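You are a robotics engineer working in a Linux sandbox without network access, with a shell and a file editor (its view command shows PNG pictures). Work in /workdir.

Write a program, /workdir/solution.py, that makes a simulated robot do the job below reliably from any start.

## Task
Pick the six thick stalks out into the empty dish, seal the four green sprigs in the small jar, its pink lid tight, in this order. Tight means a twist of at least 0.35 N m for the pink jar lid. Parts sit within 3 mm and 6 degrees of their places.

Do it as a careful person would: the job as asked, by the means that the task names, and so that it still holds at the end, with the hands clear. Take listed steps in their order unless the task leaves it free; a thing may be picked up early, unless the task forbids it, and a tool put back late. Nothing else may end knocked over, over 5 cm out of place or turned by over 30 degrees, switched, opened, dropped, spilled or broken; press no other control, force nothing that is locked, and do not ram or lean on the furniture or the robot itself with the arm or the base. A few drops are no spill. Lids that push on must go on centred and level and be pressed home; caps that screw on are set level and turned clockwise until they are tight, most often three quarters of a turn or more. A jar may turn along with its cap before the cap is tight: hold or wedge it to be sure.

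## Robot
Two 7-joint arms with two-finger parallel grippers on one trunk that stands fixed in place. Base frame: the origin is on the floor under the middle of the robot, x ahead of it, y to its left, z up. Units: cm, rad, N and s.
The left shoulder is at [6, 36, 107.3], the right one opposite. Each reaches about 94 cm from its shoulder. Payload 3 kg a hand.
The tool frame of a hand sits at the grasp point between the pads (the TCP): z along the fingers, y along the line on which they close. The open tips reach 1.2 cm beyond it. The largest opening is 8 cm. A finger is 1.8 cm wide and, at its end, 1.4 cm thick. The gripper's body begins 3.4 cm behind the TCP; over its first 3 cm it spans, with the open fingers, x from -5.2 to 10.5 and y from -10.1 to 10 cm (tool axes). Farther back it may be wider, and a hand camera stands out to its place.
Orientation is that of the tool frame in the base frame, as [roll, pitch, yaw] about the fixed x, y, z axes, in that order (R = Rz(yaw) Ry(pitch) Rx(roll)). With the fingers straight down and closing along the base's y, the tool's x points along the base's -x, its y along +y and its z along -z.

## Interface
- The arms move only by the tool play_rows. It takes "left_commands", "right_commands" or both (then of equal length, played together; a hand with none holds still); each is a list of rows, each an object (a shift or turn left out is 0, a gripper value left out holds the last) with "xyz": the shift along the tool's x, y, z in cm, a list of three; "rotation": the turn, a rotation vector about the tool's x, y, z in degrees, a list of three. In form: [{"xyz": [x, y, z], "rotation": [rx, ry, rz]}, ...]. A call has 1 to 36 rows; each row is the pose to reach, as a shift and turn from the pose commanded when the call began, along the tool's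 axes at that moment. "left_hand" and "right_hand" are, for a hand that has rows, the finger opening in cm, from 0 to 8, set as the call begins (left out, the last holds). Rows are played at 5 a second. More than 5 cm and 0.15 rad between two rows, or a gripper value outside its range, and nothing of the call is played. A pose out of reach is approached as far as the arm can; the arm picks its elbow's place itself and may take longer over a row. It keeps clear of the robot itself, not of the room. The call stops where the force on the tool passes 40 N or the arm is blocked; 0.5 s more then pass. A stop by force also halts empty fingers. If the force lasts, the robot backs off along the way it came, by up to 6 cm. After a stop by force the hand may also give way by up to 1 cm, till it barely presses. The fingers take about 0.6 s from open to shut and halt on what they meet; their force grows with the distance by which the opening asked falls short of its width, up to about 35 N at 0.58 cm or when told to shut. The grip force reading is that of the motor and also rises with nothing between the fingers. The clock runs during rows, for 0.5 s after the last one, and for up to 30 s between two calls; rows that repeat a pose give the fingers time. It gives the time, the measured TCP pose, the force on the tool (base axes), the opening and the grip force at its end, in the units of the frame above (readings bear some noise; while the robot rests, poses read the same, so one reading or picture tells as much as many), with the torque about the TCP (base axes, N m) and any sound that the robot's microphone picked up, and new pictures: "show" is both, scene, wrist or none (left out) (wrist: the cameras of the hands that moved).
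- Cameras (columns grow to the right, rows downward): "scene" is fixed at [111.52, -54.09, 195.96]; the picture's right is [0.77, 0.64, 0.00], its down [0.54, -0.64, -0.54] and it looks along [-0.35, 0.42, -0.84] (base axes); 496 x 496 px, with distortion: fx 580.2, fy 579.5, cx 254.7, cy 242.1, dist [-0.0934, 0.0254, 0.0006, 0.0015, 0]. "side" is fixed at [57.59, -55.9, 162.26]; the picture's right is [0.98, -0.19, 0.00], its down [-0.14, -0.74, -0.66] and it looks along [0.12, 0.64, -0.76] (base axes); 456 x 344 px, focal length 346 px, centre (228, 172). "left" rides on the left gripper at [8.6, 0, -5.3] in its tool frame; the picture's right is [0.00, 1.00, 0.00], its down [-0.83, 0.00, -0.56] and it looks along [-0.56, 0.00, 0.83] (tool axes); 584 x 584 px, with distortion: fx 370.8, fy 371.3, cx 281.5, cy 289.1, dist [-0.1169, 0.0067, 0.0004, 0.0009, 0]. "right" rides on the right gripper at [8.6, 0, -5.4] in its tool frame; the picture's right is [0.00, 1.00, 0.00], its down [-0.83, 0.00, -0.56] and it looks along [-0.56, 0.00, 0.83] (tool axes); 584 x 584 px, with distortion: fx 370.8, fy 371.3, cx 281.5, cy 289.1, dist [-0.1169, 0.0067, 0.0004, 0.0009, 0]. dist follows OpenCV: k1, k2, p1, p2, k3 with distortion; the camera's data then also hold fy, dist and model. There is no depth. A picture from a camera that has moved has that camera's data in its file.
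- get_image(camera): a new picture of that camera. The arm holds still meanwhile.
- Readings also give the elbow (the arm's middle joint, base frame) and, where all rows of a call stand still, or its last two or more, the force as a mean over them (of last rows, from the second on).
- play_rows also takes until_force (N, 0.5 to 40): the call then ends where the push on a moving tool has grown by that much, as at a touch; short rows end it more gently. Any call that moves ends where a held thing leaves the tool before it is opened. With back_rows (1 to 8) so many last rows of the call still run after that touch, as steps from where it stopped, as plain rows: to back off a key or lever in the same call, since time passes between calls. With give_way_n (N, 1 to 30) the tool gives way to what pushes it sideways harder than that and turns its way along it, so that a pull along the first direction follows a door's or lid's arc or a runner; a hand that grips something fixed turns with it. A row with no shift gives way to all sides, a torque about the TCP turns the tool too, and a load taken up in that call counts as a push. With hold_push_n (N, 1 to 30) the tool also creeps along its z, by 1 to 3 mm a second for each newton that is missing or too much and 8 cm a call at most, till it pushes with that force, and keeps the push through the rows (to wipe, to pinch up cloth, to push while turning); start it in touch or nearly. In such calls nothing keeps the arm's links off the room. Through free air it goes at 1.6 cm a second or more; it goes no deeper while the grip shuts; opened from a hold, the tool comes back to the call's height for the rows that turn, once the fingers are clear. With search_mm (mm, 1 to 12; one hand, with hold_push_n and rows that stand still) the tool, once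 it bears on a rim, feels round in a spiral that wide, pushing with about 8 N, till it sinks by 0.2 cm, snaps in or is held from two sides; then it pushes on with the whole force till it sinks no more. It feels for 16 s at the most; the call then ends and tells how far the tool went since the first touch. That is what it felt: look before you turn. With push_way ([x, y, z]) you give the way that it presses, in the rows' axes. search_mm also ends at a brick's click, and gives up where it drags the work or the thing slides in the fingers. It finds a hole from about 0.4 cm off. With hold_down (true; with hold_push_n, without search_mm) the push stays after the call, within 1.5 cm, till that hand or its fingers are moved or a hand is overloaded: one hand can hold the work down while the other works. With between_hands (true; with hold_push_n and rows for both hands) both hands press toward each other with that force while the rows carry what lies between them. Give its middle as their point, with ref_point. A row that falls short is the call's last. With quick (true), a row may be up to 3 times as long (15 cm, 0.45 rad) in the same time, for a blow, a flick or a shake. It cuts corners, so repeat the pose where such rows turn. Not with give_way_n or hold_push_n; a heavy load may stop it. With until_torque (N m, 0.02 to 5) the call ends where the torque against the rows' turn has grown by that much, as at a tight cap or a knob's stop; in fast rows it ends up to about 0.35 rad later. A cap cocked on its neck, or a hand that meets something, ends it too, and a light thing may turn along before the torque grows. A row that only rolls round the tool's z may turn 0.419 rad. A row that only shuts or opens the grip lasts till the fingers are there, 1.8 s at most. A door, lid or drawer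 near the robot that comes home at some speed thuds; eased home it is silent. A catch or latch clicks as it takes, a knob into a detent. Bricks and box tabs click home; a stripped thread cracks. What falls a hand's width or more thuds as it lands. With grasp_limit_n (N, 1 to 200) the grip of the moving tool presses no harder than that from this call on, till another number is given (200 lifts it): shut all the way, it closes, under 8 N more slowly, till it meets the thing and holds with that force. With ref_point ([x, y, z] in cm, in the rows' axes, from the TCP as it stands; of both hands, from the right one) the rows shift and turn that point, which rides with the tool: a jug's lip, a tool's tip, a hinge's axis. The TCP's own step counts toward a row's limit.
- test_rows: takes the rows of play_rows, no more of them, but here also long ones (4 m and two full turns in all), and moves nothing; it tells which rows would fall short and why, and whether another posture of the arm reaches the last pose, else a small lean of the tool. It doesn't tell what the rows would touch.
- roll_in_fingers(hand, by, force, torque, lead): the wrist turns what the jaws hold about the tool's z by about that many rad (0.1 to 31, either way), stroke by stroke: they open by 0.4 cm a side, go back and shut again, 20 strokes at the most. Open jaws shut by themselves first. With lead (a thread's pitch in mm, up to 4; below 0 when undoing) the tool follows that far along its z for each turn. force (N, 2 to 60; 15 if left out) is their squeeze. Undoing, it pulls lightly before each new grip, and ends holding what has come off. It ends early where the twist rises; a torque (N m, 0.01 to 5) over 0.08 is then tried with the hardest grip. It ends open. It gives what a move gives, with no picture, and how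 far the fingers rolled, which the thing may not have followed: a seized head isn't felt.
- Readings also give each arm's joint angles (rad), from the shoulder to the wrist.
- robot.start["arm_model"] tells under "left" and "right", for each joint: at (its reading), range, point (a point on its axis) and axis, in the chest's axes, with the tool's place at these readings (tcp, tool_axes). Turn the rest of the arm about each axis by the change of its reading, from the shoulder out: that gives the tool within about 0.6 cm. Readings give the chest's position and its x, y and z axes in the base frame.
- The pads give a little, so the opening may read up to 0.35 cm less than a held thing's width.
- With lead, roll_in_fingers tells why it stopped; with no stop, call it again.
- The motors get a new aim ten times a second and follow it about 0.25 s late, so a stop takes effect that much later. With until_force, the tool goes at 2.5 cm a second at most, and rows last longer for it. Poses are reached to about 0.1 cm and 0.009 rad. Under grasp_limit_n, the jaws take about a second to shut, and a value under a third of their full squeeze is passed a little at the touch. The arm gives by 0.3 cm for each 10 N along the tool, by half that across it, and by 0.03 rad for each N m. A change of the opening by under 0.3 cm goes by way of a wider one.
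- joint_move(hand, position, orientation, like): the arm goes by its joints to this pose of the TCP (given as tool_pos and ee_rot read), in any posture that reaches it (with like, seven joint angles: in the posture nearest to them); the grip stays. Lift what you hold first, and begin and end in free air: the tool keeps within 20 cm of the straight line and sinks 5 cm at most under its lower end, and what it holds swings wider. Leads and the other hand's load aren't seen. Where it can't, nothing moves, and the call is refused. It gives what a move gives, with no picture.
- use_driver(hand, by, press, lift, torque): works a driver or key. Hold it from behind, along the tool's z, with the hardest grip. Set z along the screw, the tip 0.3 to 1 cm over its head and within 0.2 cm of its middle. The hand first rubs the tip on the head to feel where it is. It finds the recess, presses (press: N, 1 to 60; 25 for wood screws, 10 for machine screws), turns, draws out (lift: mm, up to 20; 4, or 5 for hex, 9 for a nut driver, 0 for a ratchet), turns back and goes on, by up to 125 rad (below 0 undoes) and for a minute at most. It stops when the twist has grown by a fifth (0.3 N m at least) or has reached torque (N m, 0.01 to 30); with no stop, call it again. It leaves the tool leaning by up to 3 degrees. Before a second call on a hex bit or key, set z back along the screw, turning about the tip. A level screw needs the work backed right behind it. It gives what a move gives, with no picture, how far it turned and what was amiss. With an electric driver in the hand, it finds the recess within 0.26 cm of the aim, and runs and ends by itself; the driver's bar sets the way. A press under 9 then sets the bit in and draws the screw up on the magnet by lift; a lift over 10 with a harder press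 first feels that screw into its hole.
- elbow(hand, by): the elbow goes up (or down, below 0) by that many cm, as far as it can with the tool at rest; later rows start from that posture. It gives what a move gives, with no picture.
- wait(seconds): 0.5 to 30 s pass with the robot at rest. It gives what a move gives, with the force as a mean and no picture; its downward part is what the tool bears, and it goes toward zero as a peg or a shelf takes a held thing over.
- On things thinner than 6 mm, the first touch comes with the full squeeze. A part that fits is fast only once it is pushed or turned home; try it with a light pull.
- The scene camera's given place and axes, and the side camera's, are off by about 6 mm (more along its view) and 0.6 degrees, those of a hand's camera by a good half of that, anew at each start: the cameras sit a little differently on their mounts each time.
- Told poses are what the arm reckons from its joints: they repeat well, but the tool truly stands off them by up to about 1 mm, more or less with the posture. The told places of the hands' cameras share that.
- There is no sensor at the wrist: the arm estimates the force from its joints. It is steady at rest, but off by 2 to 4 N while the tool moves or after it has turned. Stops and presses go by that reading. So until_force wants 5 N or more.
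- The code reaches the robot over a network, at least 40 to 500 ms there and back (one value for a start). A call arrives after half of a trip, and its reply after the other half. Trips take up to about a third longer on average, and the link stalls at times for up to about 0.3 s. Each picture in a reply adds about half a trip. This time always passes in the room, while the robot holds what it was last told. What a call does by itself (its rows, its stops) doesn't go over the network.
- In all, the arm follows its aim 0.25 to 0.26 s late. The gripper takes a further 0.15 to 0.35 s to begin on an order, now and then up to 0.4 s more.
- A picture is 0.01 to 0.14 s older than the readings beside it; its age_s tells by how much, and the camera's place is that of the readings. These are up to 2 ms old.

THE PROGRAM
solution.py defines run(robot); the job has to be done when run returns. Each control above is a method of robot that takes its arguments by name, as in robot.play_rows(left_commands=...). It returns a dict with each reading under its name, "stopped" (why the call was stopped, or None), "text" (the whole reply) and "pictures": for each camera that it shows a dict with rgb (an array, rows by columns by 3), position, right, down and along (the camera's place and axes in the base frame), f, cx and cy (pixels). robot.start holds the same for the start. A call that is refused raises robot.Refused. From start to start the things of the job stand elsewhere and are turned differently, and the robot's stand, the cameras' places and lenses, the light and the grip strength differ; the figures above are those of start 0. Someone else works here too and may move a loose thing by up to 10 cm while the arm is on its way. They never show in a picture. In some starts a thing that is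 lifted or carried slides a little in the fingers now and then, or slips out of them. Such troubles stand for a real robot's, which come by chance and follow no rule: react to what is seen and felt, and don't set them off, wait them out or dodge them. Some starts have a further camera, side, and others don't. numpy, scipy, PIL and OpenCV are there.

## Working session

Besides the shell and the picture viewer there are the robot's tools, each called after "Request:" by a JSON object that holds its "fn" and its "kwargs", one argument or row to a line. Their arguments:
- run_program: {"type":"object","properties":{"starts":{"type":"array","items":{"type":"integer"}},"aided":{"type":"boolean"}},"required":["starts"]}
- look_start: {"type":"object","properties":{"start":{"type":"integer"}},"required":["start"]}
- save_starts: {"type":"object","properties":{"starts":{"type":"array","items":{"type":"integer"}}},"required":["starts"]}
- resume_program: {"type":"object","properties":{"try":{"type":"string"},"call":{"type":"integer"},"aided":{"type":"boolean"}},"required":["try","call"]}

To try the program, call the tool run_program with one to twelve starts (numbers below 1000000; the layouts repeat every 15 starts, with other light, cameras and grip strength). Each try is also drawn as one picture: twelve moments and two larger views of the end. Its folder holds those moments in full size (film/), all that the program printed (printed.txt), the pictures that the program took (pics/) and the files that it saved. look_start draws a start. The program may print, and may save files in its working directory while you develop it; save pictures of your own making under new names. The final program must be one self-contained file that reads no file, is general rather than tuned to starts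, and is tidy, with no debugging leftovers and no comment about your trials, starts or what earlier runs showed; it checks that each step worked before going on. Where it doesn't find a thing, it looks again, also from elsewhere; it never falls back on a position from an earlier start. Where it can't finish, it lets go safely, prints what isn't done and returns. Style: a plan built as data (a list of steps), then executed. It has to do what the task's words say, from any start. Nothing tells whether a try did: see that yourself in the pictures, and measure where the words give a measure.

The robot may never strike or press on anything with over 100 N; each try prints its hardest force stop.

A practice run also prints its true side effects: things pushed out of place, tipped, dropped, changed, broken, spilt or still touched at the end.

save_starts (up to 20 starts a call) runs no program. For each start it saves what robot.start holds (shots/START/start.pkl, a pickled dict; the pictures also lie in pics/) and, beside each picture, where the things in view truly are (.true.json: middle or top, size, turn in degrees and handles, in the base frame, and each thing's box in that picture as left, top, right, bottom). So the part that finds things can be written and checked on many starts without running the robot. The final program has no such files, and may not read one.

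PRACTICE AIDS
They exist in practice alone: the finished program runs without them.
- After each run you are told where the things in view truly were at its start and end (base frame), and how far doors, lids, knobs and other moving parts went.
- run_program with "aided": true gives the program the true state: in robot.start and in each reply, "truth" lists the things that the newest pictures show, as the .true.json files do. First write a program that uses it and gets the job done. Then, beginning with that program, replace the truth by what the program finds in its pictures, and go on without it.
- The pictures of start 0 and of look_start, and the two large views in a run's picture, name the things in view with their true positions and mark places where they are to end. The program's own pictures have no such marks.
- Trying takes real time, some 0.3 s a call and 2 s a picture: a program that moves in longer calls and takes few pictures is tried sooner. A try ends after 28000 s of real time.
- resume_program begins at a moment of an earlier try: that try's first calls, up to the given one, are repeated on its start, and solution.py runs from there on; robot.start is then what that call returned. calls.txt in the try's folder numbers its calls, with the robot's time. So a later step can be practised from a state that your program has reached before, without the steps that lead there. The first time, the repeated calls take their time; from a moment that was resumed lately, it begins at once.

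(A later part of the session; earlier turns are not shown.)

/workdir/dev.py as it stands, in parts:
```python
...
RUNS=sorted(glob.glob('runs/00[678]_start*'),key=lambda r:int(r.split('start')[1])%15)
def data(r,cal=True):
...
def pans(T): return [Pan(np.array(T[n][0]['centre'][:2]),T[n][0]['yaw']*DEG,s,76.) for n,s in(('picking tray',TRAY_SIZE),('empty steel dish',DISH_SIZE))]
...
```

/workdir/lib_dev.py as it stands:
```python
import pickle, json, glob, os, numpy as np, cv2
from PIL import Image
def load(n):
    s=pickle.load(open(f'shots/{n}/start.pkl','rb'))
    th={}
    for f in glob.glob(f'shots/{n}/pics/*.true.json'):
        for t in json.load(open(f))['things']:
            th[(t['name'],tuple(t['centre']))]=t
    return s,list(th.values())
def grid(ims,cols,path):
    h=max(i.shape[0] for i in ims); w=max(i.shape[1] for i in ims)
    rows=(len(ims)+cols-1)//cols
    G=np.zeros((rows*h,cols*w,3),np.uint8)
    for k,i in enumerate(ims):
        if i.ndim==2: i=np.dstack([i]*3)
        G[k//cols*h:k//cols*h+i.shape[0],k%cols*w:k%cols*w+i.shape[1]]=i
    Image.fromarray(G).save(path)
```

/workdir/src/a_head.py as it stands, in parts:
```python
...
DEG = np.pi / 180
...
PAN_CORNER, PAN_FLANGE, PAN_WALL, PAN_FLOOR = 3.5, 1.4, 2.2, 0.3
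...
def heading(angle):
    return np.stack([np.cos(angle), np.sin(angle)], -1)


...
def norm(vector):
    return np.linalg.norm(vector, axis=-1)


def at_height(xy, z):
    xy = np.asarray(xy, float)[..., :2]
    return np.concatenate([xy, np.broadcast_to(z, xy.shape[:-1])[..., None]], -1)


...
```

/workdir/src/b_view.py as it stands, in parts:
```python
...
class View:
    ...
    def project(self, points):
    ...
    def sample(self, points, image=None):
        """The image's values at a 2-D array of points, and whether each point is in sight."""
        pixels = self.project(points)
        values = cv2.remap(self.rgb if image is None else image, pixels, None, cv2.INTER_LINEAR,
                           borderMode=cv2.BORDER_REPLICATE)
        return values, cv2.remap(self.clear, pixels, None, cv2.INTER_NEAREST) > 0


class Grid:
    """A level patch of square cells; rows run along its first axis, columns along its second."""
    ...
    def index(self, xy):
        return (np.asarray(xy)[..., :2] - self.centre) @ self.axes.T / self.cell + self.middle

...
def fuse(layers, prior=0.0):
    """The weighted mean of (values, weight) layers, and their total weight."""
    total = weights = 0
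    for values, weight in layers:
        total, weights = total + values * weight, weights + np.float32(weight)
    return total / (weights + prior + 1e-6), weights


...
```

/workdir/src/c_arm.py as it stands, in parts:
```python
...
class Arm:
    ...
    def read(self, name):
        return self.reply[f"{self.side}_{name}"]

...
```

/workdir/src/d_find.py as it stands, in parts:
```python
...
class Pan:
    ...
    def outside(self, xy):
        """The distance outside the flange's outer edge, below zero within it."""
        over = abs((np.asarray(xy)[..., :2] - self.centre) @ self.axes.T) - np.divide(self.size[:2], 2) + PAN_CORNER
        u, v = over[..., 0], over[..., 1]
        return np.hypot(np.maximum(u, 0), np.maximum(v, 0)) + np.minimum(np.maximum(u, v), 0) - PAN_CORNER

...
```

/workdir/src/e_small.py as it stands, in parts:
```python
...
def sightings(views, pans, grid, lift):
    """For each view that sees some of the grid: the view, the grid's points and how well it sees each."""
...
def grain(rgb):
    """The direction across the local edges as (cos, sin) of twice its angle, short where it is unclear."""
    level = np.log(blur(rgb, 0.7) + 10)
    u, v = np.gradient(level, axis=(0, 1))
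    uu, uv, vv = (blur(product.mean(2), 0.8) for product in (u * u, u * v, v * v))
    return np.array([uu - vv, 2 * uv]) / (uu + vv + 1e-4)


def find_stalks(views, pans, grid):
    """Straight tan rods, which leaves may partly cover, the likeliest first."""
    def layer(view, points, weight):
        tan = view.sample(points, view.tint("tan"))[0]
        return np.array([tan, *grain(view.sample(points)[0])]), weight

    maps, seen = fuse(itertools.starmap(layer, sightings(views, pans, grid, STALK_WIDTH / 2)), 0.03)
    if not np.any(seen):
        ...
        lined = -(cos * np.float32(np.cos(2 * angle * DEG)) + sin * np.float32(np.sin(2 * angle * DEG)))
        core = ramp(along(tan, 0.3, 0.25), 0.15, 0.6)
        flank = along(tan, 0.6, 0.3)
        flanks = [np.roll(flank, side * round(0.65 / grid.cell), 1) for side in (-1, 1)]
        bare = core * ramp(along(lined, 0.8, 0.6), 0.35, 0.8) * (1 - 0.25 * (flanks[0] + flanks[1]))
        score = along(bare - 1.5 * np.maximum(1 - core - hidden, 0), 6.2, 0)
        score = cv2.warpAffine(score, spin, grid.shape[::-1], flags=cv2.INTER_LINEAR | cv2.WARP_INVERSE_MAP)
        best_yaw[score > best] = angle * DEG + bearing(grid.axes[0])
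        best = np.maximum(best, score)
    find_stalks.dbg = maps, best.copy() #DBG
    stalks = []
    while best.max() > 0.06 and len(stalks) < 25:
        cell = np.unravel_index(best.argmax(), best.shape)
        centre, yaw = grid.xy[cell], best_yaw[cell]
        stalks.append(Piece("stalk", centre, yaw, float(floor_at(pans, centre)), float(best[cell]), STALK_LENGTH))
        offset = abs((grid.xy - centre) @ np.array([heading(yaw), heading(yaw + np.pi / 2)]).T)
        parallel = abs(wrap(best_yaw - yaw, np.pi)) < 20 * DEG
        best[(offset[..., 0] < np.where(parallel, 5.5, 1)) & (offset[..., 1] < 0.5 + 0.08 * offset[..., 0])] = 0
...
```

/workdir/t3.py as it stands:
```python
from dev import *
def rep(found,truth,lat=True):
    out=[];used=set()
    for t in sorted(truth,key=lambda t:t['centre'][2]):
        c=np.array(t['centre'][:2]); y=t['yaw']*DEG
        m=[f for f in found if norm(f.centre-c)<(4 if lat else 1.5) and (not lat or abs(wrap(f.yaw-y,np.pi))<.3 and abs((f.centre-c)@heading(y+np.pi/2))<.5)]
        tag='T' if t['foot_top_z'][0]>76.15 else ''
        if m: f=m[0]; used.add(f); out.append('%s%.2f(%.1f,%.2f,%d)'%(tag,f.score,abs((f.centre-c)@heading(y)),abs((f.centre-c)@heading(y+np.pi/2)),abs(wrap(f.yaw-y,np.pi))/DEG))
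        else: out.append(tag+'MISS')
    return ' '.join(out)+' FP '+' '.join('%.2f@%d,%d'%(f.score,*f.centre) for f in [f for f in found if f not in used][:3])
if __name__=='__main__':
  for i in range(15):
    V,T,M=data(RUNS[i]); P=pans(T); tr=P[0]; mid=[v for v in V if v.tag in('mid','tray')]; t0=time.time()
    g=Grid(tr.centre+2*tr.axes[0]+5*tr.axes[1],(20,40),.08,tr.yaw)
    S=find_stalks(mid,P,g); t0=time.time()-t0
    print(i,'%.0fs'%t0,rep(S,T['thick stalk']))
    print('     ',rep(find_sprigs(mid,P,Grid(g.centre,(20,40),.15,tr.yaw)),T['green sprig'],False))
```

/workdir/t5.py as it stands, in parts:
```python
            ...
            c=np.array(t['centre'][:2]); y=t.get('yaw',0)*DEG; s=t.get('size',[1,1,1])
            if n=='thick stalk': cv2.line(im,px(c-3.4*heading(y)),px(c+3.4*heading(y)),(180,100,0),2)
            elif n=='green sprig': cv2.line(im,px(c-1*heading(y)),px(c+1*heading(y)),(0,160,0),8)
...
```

View /workdir/v/lay.png

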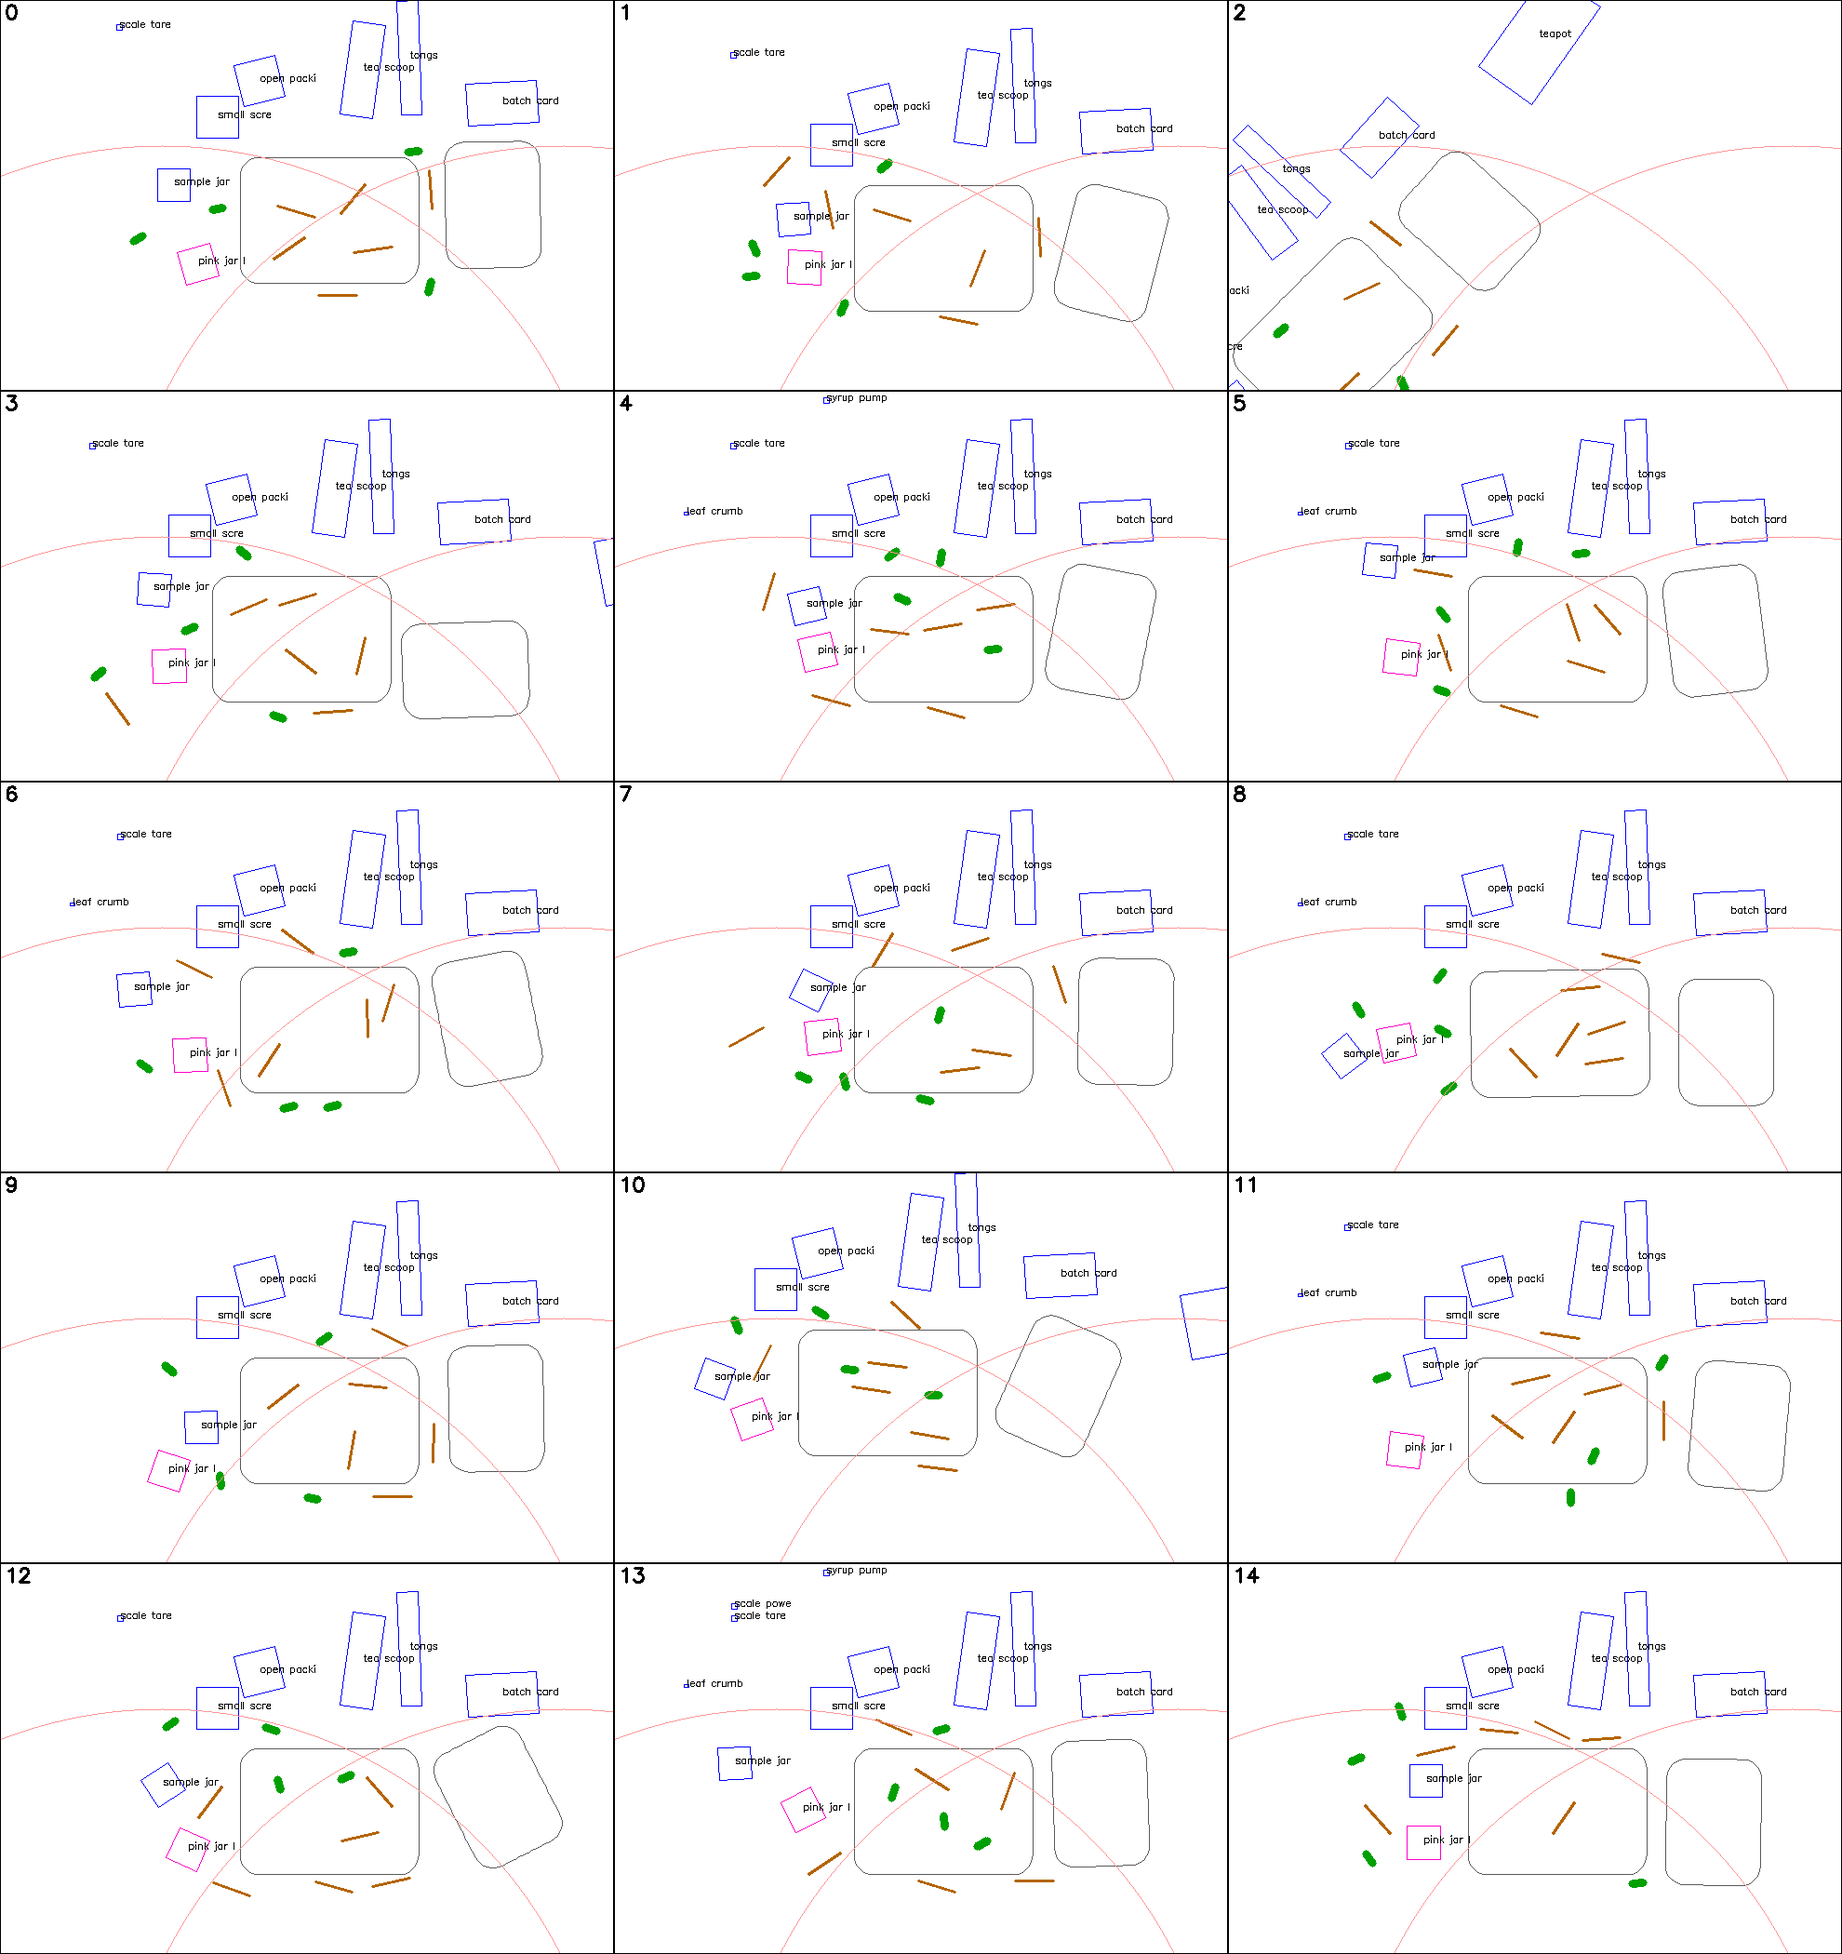

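```bash
cd /workdir && cat > t4.py <<'EOF'
from dev import *
import sys
ims=[]
for i in map(int,sys.argv[1:]):
    V,T,M=data(RUNS[i]); P=pans(T); tr=P[0]; mid=[v for v in V if v.tag in('mid','tray')]
    g=Grid(tr.centre,(12,17),.08,tr.yaw)
    S=find_stalks(mid,P,g); maps,best=find_stalks.dbg
    rgb=fuse((v.sample(p)[0].astype(np.float32),w[...,None]) for v,p,w in sightings(mid,P,g,.3))[0]
    k=1.5
    a=cv2.resize(np.uint8(rgb),None,fx=k,fy=k); b=cv2.resize(np.uint8(np.dstack([maps[...,0]]*3)*255),None,fx=k,fy=k)
    px=lambda xy: tuple(int(x*k) for x in g.index(xy)[::-1])
    for t in T['thick stalk']:
        c=np.array(t['centre'][:2]); h=heading(t['yaw']*DEG)*t['size'][0]/2
        for e in(c-h,c+h): cv2.circle(a,px(e),4,(0,0,255),1); cv2.circle(b,px(e),4,(0,255,0),1)
    for s in S[:8]:
        cv2.line(b,px(s.centre-3*heading(s.yaw)),px(s.centre+3*heading(s.yaw)),(255,0,0),1); cv2.putText(b,'%.2f'%s.score,px(s.centre),0,.45,(0,128,255),2)
    ims+=[a,b]
grid(ims,2,'v/a.png')
EOF
python t4.py 0 3 8; python - <<'EOF'
from dev import *
for i in range(15):
    V,T,M=data(RUNS[i],False); P=pans(T); tr=P[0]; o=[]
    for t in T['thick stalk']:
        c=np.array(t['centre'][:2]); h=heading(t['yaw']*DEG)*t['size'][0]/2
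        o.append('%.1f:%.1f/%.1f/%.1f'%(t['size'][0],*tr.outside(np.array([c-h,c,c+h]))))
    print(i,*o)
EOF
```

```text
0 6.6:-10.6/-9.7/-6.9 6.4:2.3/2.1/2.0 7.4:-10.3/-7.5/-4.7 7.0:-5.6/-6.1/-4.7 7.2:2.0/2.1/2.2 7.0:-4.2/-6.3/-8.4
1 6.6:-8.6/-7.7/-4.6 6.4:1.0/1.6/2.2 7.4:-3.4/-5.4/-6.5 7.0:1.0/1.2/1.4 7.2:13.7/14.8/16.5 7.0:5.4/4.4/3.7
2 6.6:-8.0/-6.5/-3.4 6.4:4.5/3.4/3.5 7.4:3.8/3.9/4.3 7.0:-3.7/-3.7/-3.6 7.2:6.1/9.3/12.8 7.0:3.1/3.1/3.6
3 6.6:-3.2/-4.2/-5.2 6.4:-4.3/-5.6/-3.7 7.4:-4.6/-5.4/-4.7 7.0:1.9/1.7/1.5 7.2:16.2/17.4/19.1 7.0:-9.4/-7.3/-5.2
4 6.6:2.8/1.9/1.0 6.4:-9.7/-9.1/-8.5 7.4:-6.1/-5.5/-2.9 7.0:-2.9/-6.4/-9.9 7.2:16.4/15.3/14.7 7.0:2.4/4.7/7.7
5 6.6:10.4/7.1/3.9 6.4:5.2/4.2/3.2 7.4:-4.6/-7.0/-5.0 7.0:-7.4/-6.4/-5.4 7.2:-10.9/-8.3/-4.9 7.0:0.6/1.6/2.6
6 6.6:-3.1/-5.2/-7.0 6.4:-9.1/-9.2/-6.0 7.4:2.3/4.5/6.7 7.0:-3.1/-5.4/-6.4 7.2:12.2/8.6/5.1 7.0:3.9/3.3/4.3
7 6.6:-7.7/-7.2/-4.0 6.4:4.5/4.8/5.8 7.4:6.3/3.1/-0.1 7.0:2.9/4.0/5.1 7.2:22.3/19.2/16.1 7.0:-4.5/-4.1/-3.7
8 6.6:2.7/1.9/1.5 6.4:-7.5/-10.1/-9.9 7.4:-3.0/-3.4/-3.7 7.0:-5.7/-6.2/-4.7 7.2:-3.4/-6.1/-6.9 7.0:-4.3/-7.7/-11.0
9 6.6:2.3/3.6/5.0 6.4:-9.1/-6.0/-2.9 7.4:-5.4/-5.1/-4.7 7.0:2.3/2.3/2.7 7.2:-4.9/-6.9/-4.7 7.0:2.8/2.7/2.6
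10 6.6:-5.8/-6.3/-6.8 6.4:-11.1/-10.7/-9.9 7.4:5.1/2.6/0.1 7.0:2.6/2.2/1.8 7.2:-4.2/-3.6/-3.0 7.0:7.9/6.4/4.9
11 6.6:3.5/4.0/4.5 6.4:-7.5/-10.1/-9.9 7.4:-6.6/-5.7/-4.2 7.0:3.1/3.1/3.1 7.2:-3.2/-4.0/-4.8 7.0:-8.1/-7.1/-4.3
12 6.6:7.3/5.3/3.3 6.4:6.0/4.4/3.9 7.4:-4.6/-7.0/-5.0 7.0:-7.1/-6.8/-6.0 7.2:1.1/1.4/2.2 7.0:1.2/2.2/3.2
13 6.6:5.1/3.8/2.5 6.4:2.5/5.3/8.3 7.4:-3.2/-4.4/-5.6 7.0:1.1/2.5/5.1 7.2:3.2/2.1/1.0 7.0:-3.6/-5.5/-7.4
14 6.6:9.2/6.3/3.6 6.4:-7.5/-10.1/-9.9 7.4:3.6/3.1/2.8 7.0:1.9/1.7/1.5 7.2:4.9/3.3/1.7 7.0:13.9/16.2/18.5
```

View /workdir/v/a.png

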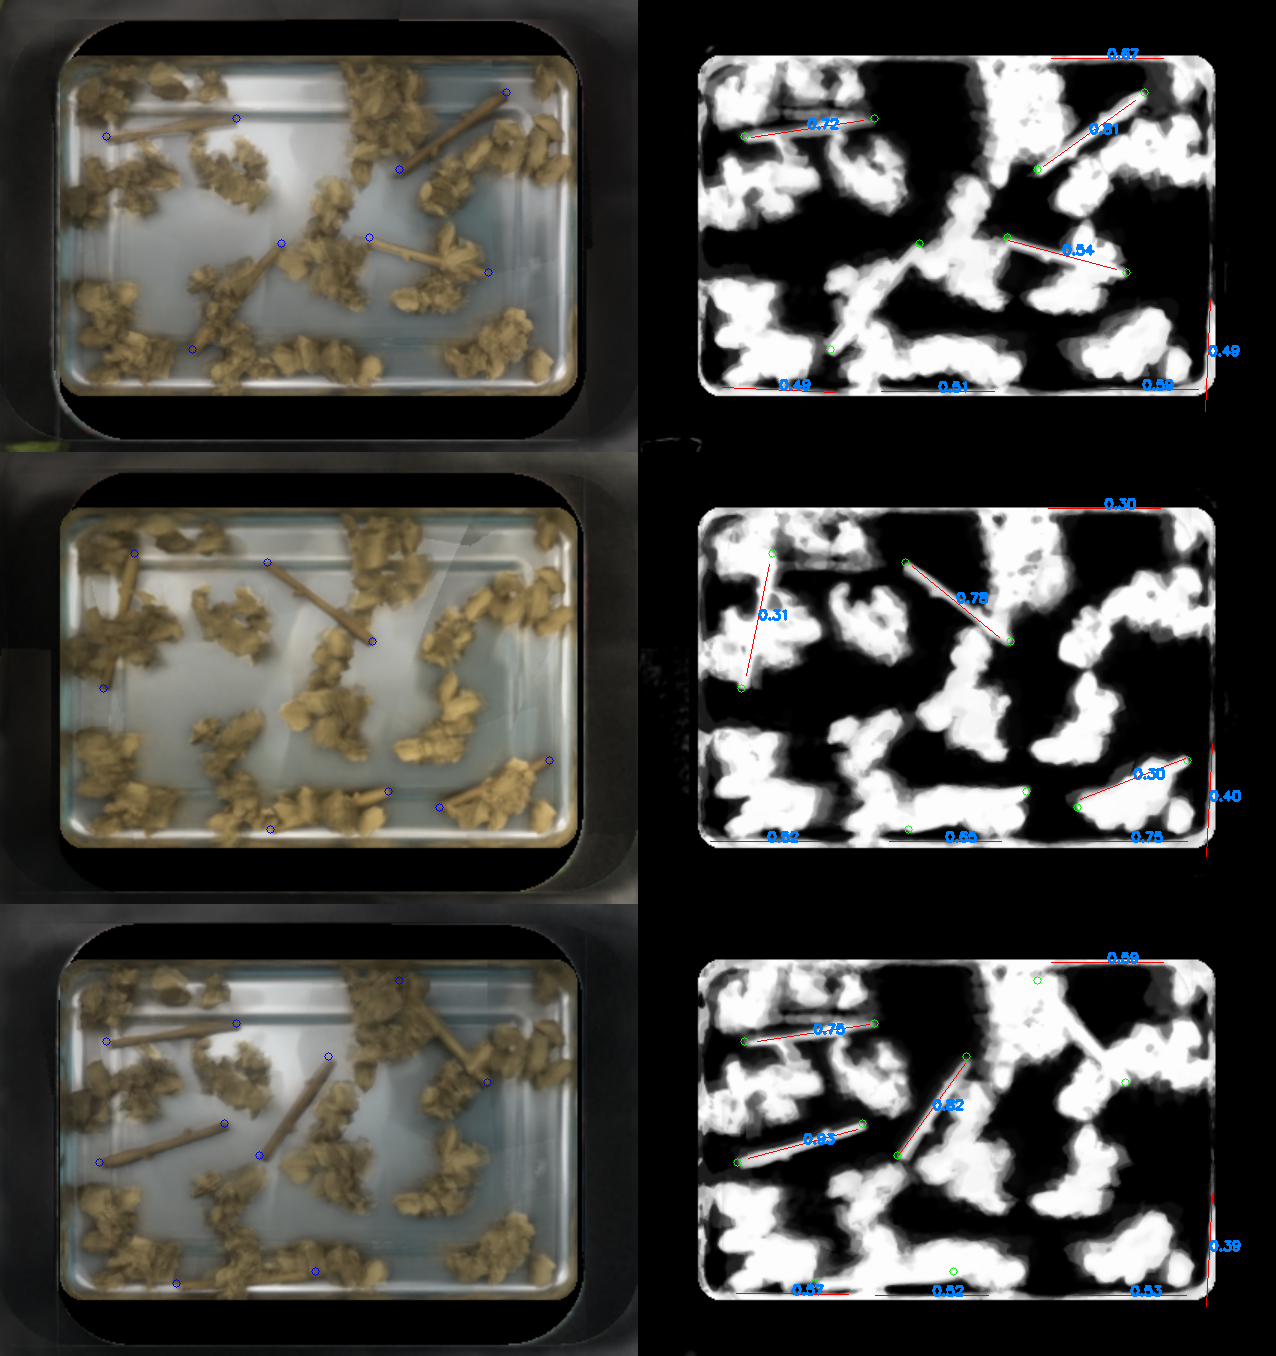

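```bash
cd /workdir && python - <<'EOF'
import re
s=open('src/e_small.py').read()
s=s.replace("""        return np.array([tan, *grain(view.sample(points)[0])]), weight

""","""        return np.array([tan, *grain(view.sample(points)[0])]), weight * ~mirror

    mirror = np.any([abs(pan.outside(grid.xy) + PAN_WALL) < 0.65 for pan in pans], 0)
""")
s=s.replace("best = np.maximum(best, score)\n","best = np.maximum(best, score * ~mirror)\n")
open('src/e_small.py','w').write(s)
EOF
sed -i "s/^    print('     ',rep(find_sprigs/    0 and print('     ',rep(find_sprigs/" t3.py; python t3.py
```

```text
0 3s 0.92(0.1,0.11,1) 0.99(0.1,0.04,1) T0.55(0.1,0.10,1) T0.27(0.4,0.12,1) T0.72(0.2,0.06,0) T0.81(0.1,0.07,0) FP 0.18@68,10 0.09@73,7 0.08@76,0
1 3s 0.93(0.1,0.05,0) 0.99(0.1,0.04,0) 0.94(0.1,0.03,0) 0.94(0.1,0.06,1) T0.54(0.0,0.10,0) T0.36(0.2,0.00,3) FP 0.18@73,14 0.11@72,15 0.07@65,13
2 3s 0.93(0.1,0.01,0) 0.95(0.3,0.11,0) 0.94(0.2,0.02,1) 0.91(0.0,0.05,4) T0.82(0.1,0.07,0) T0.32(0.3,0.35,7) FP 0.30@42,44 0.18@42,43 0.09@44,50
3 3s 0.99(0.1,0.03,0) 0.94(0.1,0.04,2) T0.21(0.1,0.22,0) T0.30(0.1,0.24,2) T0.31(0.0,0.01,1) T0.78(0.0,0.10,1) FP 0.18@73,11 0.15@74,11 0.12@60,0
4 3s 0.95(0.0,0.01,0) 0.95(0.2,0.02,0) 0.94(0.0,0.03,3) T0.10(0.1,0.14,1) T0.39(1.5,0.04,5) T0.55(0.1,0.09,4) FP 0.22@73,-2 0.19@69,14 0.08@74,-5
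5 3s 0.93(0.1,0.01,0) 0.91(0.1,0.05,0) 0.95(0.1,0.12,0) T0.85(0.2,0.03,1) T0.60(0.7,0.03,0) T0.79(0.1,0.08,3) FP 0.12@73,4
6 4s 0.93(0.2,0.01,2) 0.96(0.1,0.02,0) 0.94(0.1,0.01,0) T0.19(0.2,0.01,0) T0.79(0.1,0.12,1) T0.14(0.2,0.02,1) FP 0.27@69,0 0.21@72,-3 0.11@62,15
7 4s 0.89(0.1,0.10,0) 0.92(0.4,0.09,2) 0.98(0.1,0.10,0) 0.97(0.0,0.02,1) T0.41(0.1,0.01,0) T0.83(0.1,0.18,2) FP 0.15@60,0
8 4s 0.94(0.3,0.08,1) T0.82(0.1,0.09,1) T0.39(0.1,0.13,5) T0.75(0.2,0.05,0) T0.37(0.4,0.08,2) T0.93(0.2,0.10,1) FP 0.19@60,10 0.14@74,1 0.11@61,10
9 4s 0.87(0.1,0.25,2) 0.98(0.0,0.08,0) 0.90(0.2,0.10,2) T0.27(0.0,0.04,0) T0.51(0.1,0.29,6) T0.79(0.1,0.09,1) FP 0.26@73,-2 0.17@72,14 0.10@74,-2
10 4s 0.67(0.8,0.03,3) 0.99(0.1,0.05,0) 0.93(0.1,0.09,0) T0.90(0.1,0.06,0) T0.59(0.1,0.05,4) T0.13(0.6,0.08,0) FP 0.30@73,18 0.09@70,23 0.07@77,6
11 5s 0.91(0.1,0.15,1) 0.99(0.2,0.06,0) T0.82(0.2,0.12,0) T0.44(0.0,0.00,8) T0.59(0.6,0.04,4) T0.57(0.1,0.28,1) FP 0.40@74,12 0.30@73,-2 0.11@75,7
12 7s 0.95(0.1,0.01,0) 0.93(0.0,0.01,1) 0.99(0.1,0.03,1) 0.94(0.1,0.01,0) T0.86(0.2,0.03,1) T0.54(0.2,0.08,1) FP 0.11@74,4 0.08@75,5 0.06@63,13
13 5s 0.94(0.0,0.00,0) 0.92(0.0,0.06,0) 0.99(0.0,0.08,0) 0.99(0.0,0.03,0) T0.32(0.6,0.18,3) T0.76(0.0,0.06,0) FP 0.20@70,-4 0.11@73,7 0.09@74,8
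14 6s 0.93(0.1,0.06,2) 0.98(0.1,0.09,0) 0.89(0.3,0.02,1) 0.97(0.1,0.01,0) 0.94(0.1,0.08,2) T0.86(0.1,0.10,0) FP 0.07@63,13
```

```bash
cd /workdir && cat > t6.py <<'EOF'
from dev import *
ims=[]
for i in (1,6,10):
    V,T,M=data(RUNS[i]); c=np.array(T['open packing jar'][0]['centre'][:2]); n=0
    for v in V:
        p=v.project(at_height(c,82))
        if 30<p[0]<554 and 30<p[1]<430 and n<8:
            n+=1
            s=norm(v.eye-at_height(c,82)); k=s/20
            A=np.float32([[k,0,150-k*p[0]],[0,k,150-k*p[1]]]); im=cv2.warpAffine(v.rgb,A,(300,300),flags=cv2.INTER_CUBIC)
            im=np.uint8((im/255)**.7*255)
            for q in v.project(at_height(c+3.5*heading(np.arange(0,6.28,.785)),86.35)): cv2.circle(im,tuple(np.int32(A@[*q,1])),1,(255,0,0),-1)
            cv2.putText(im,f'{i} {v.tag}',(3,12),0,.45,(255,255,0)); ims.append(im)
grid(ims,6,'v/a.png')
EOF
python t6.py
```

```text
(no output)
```

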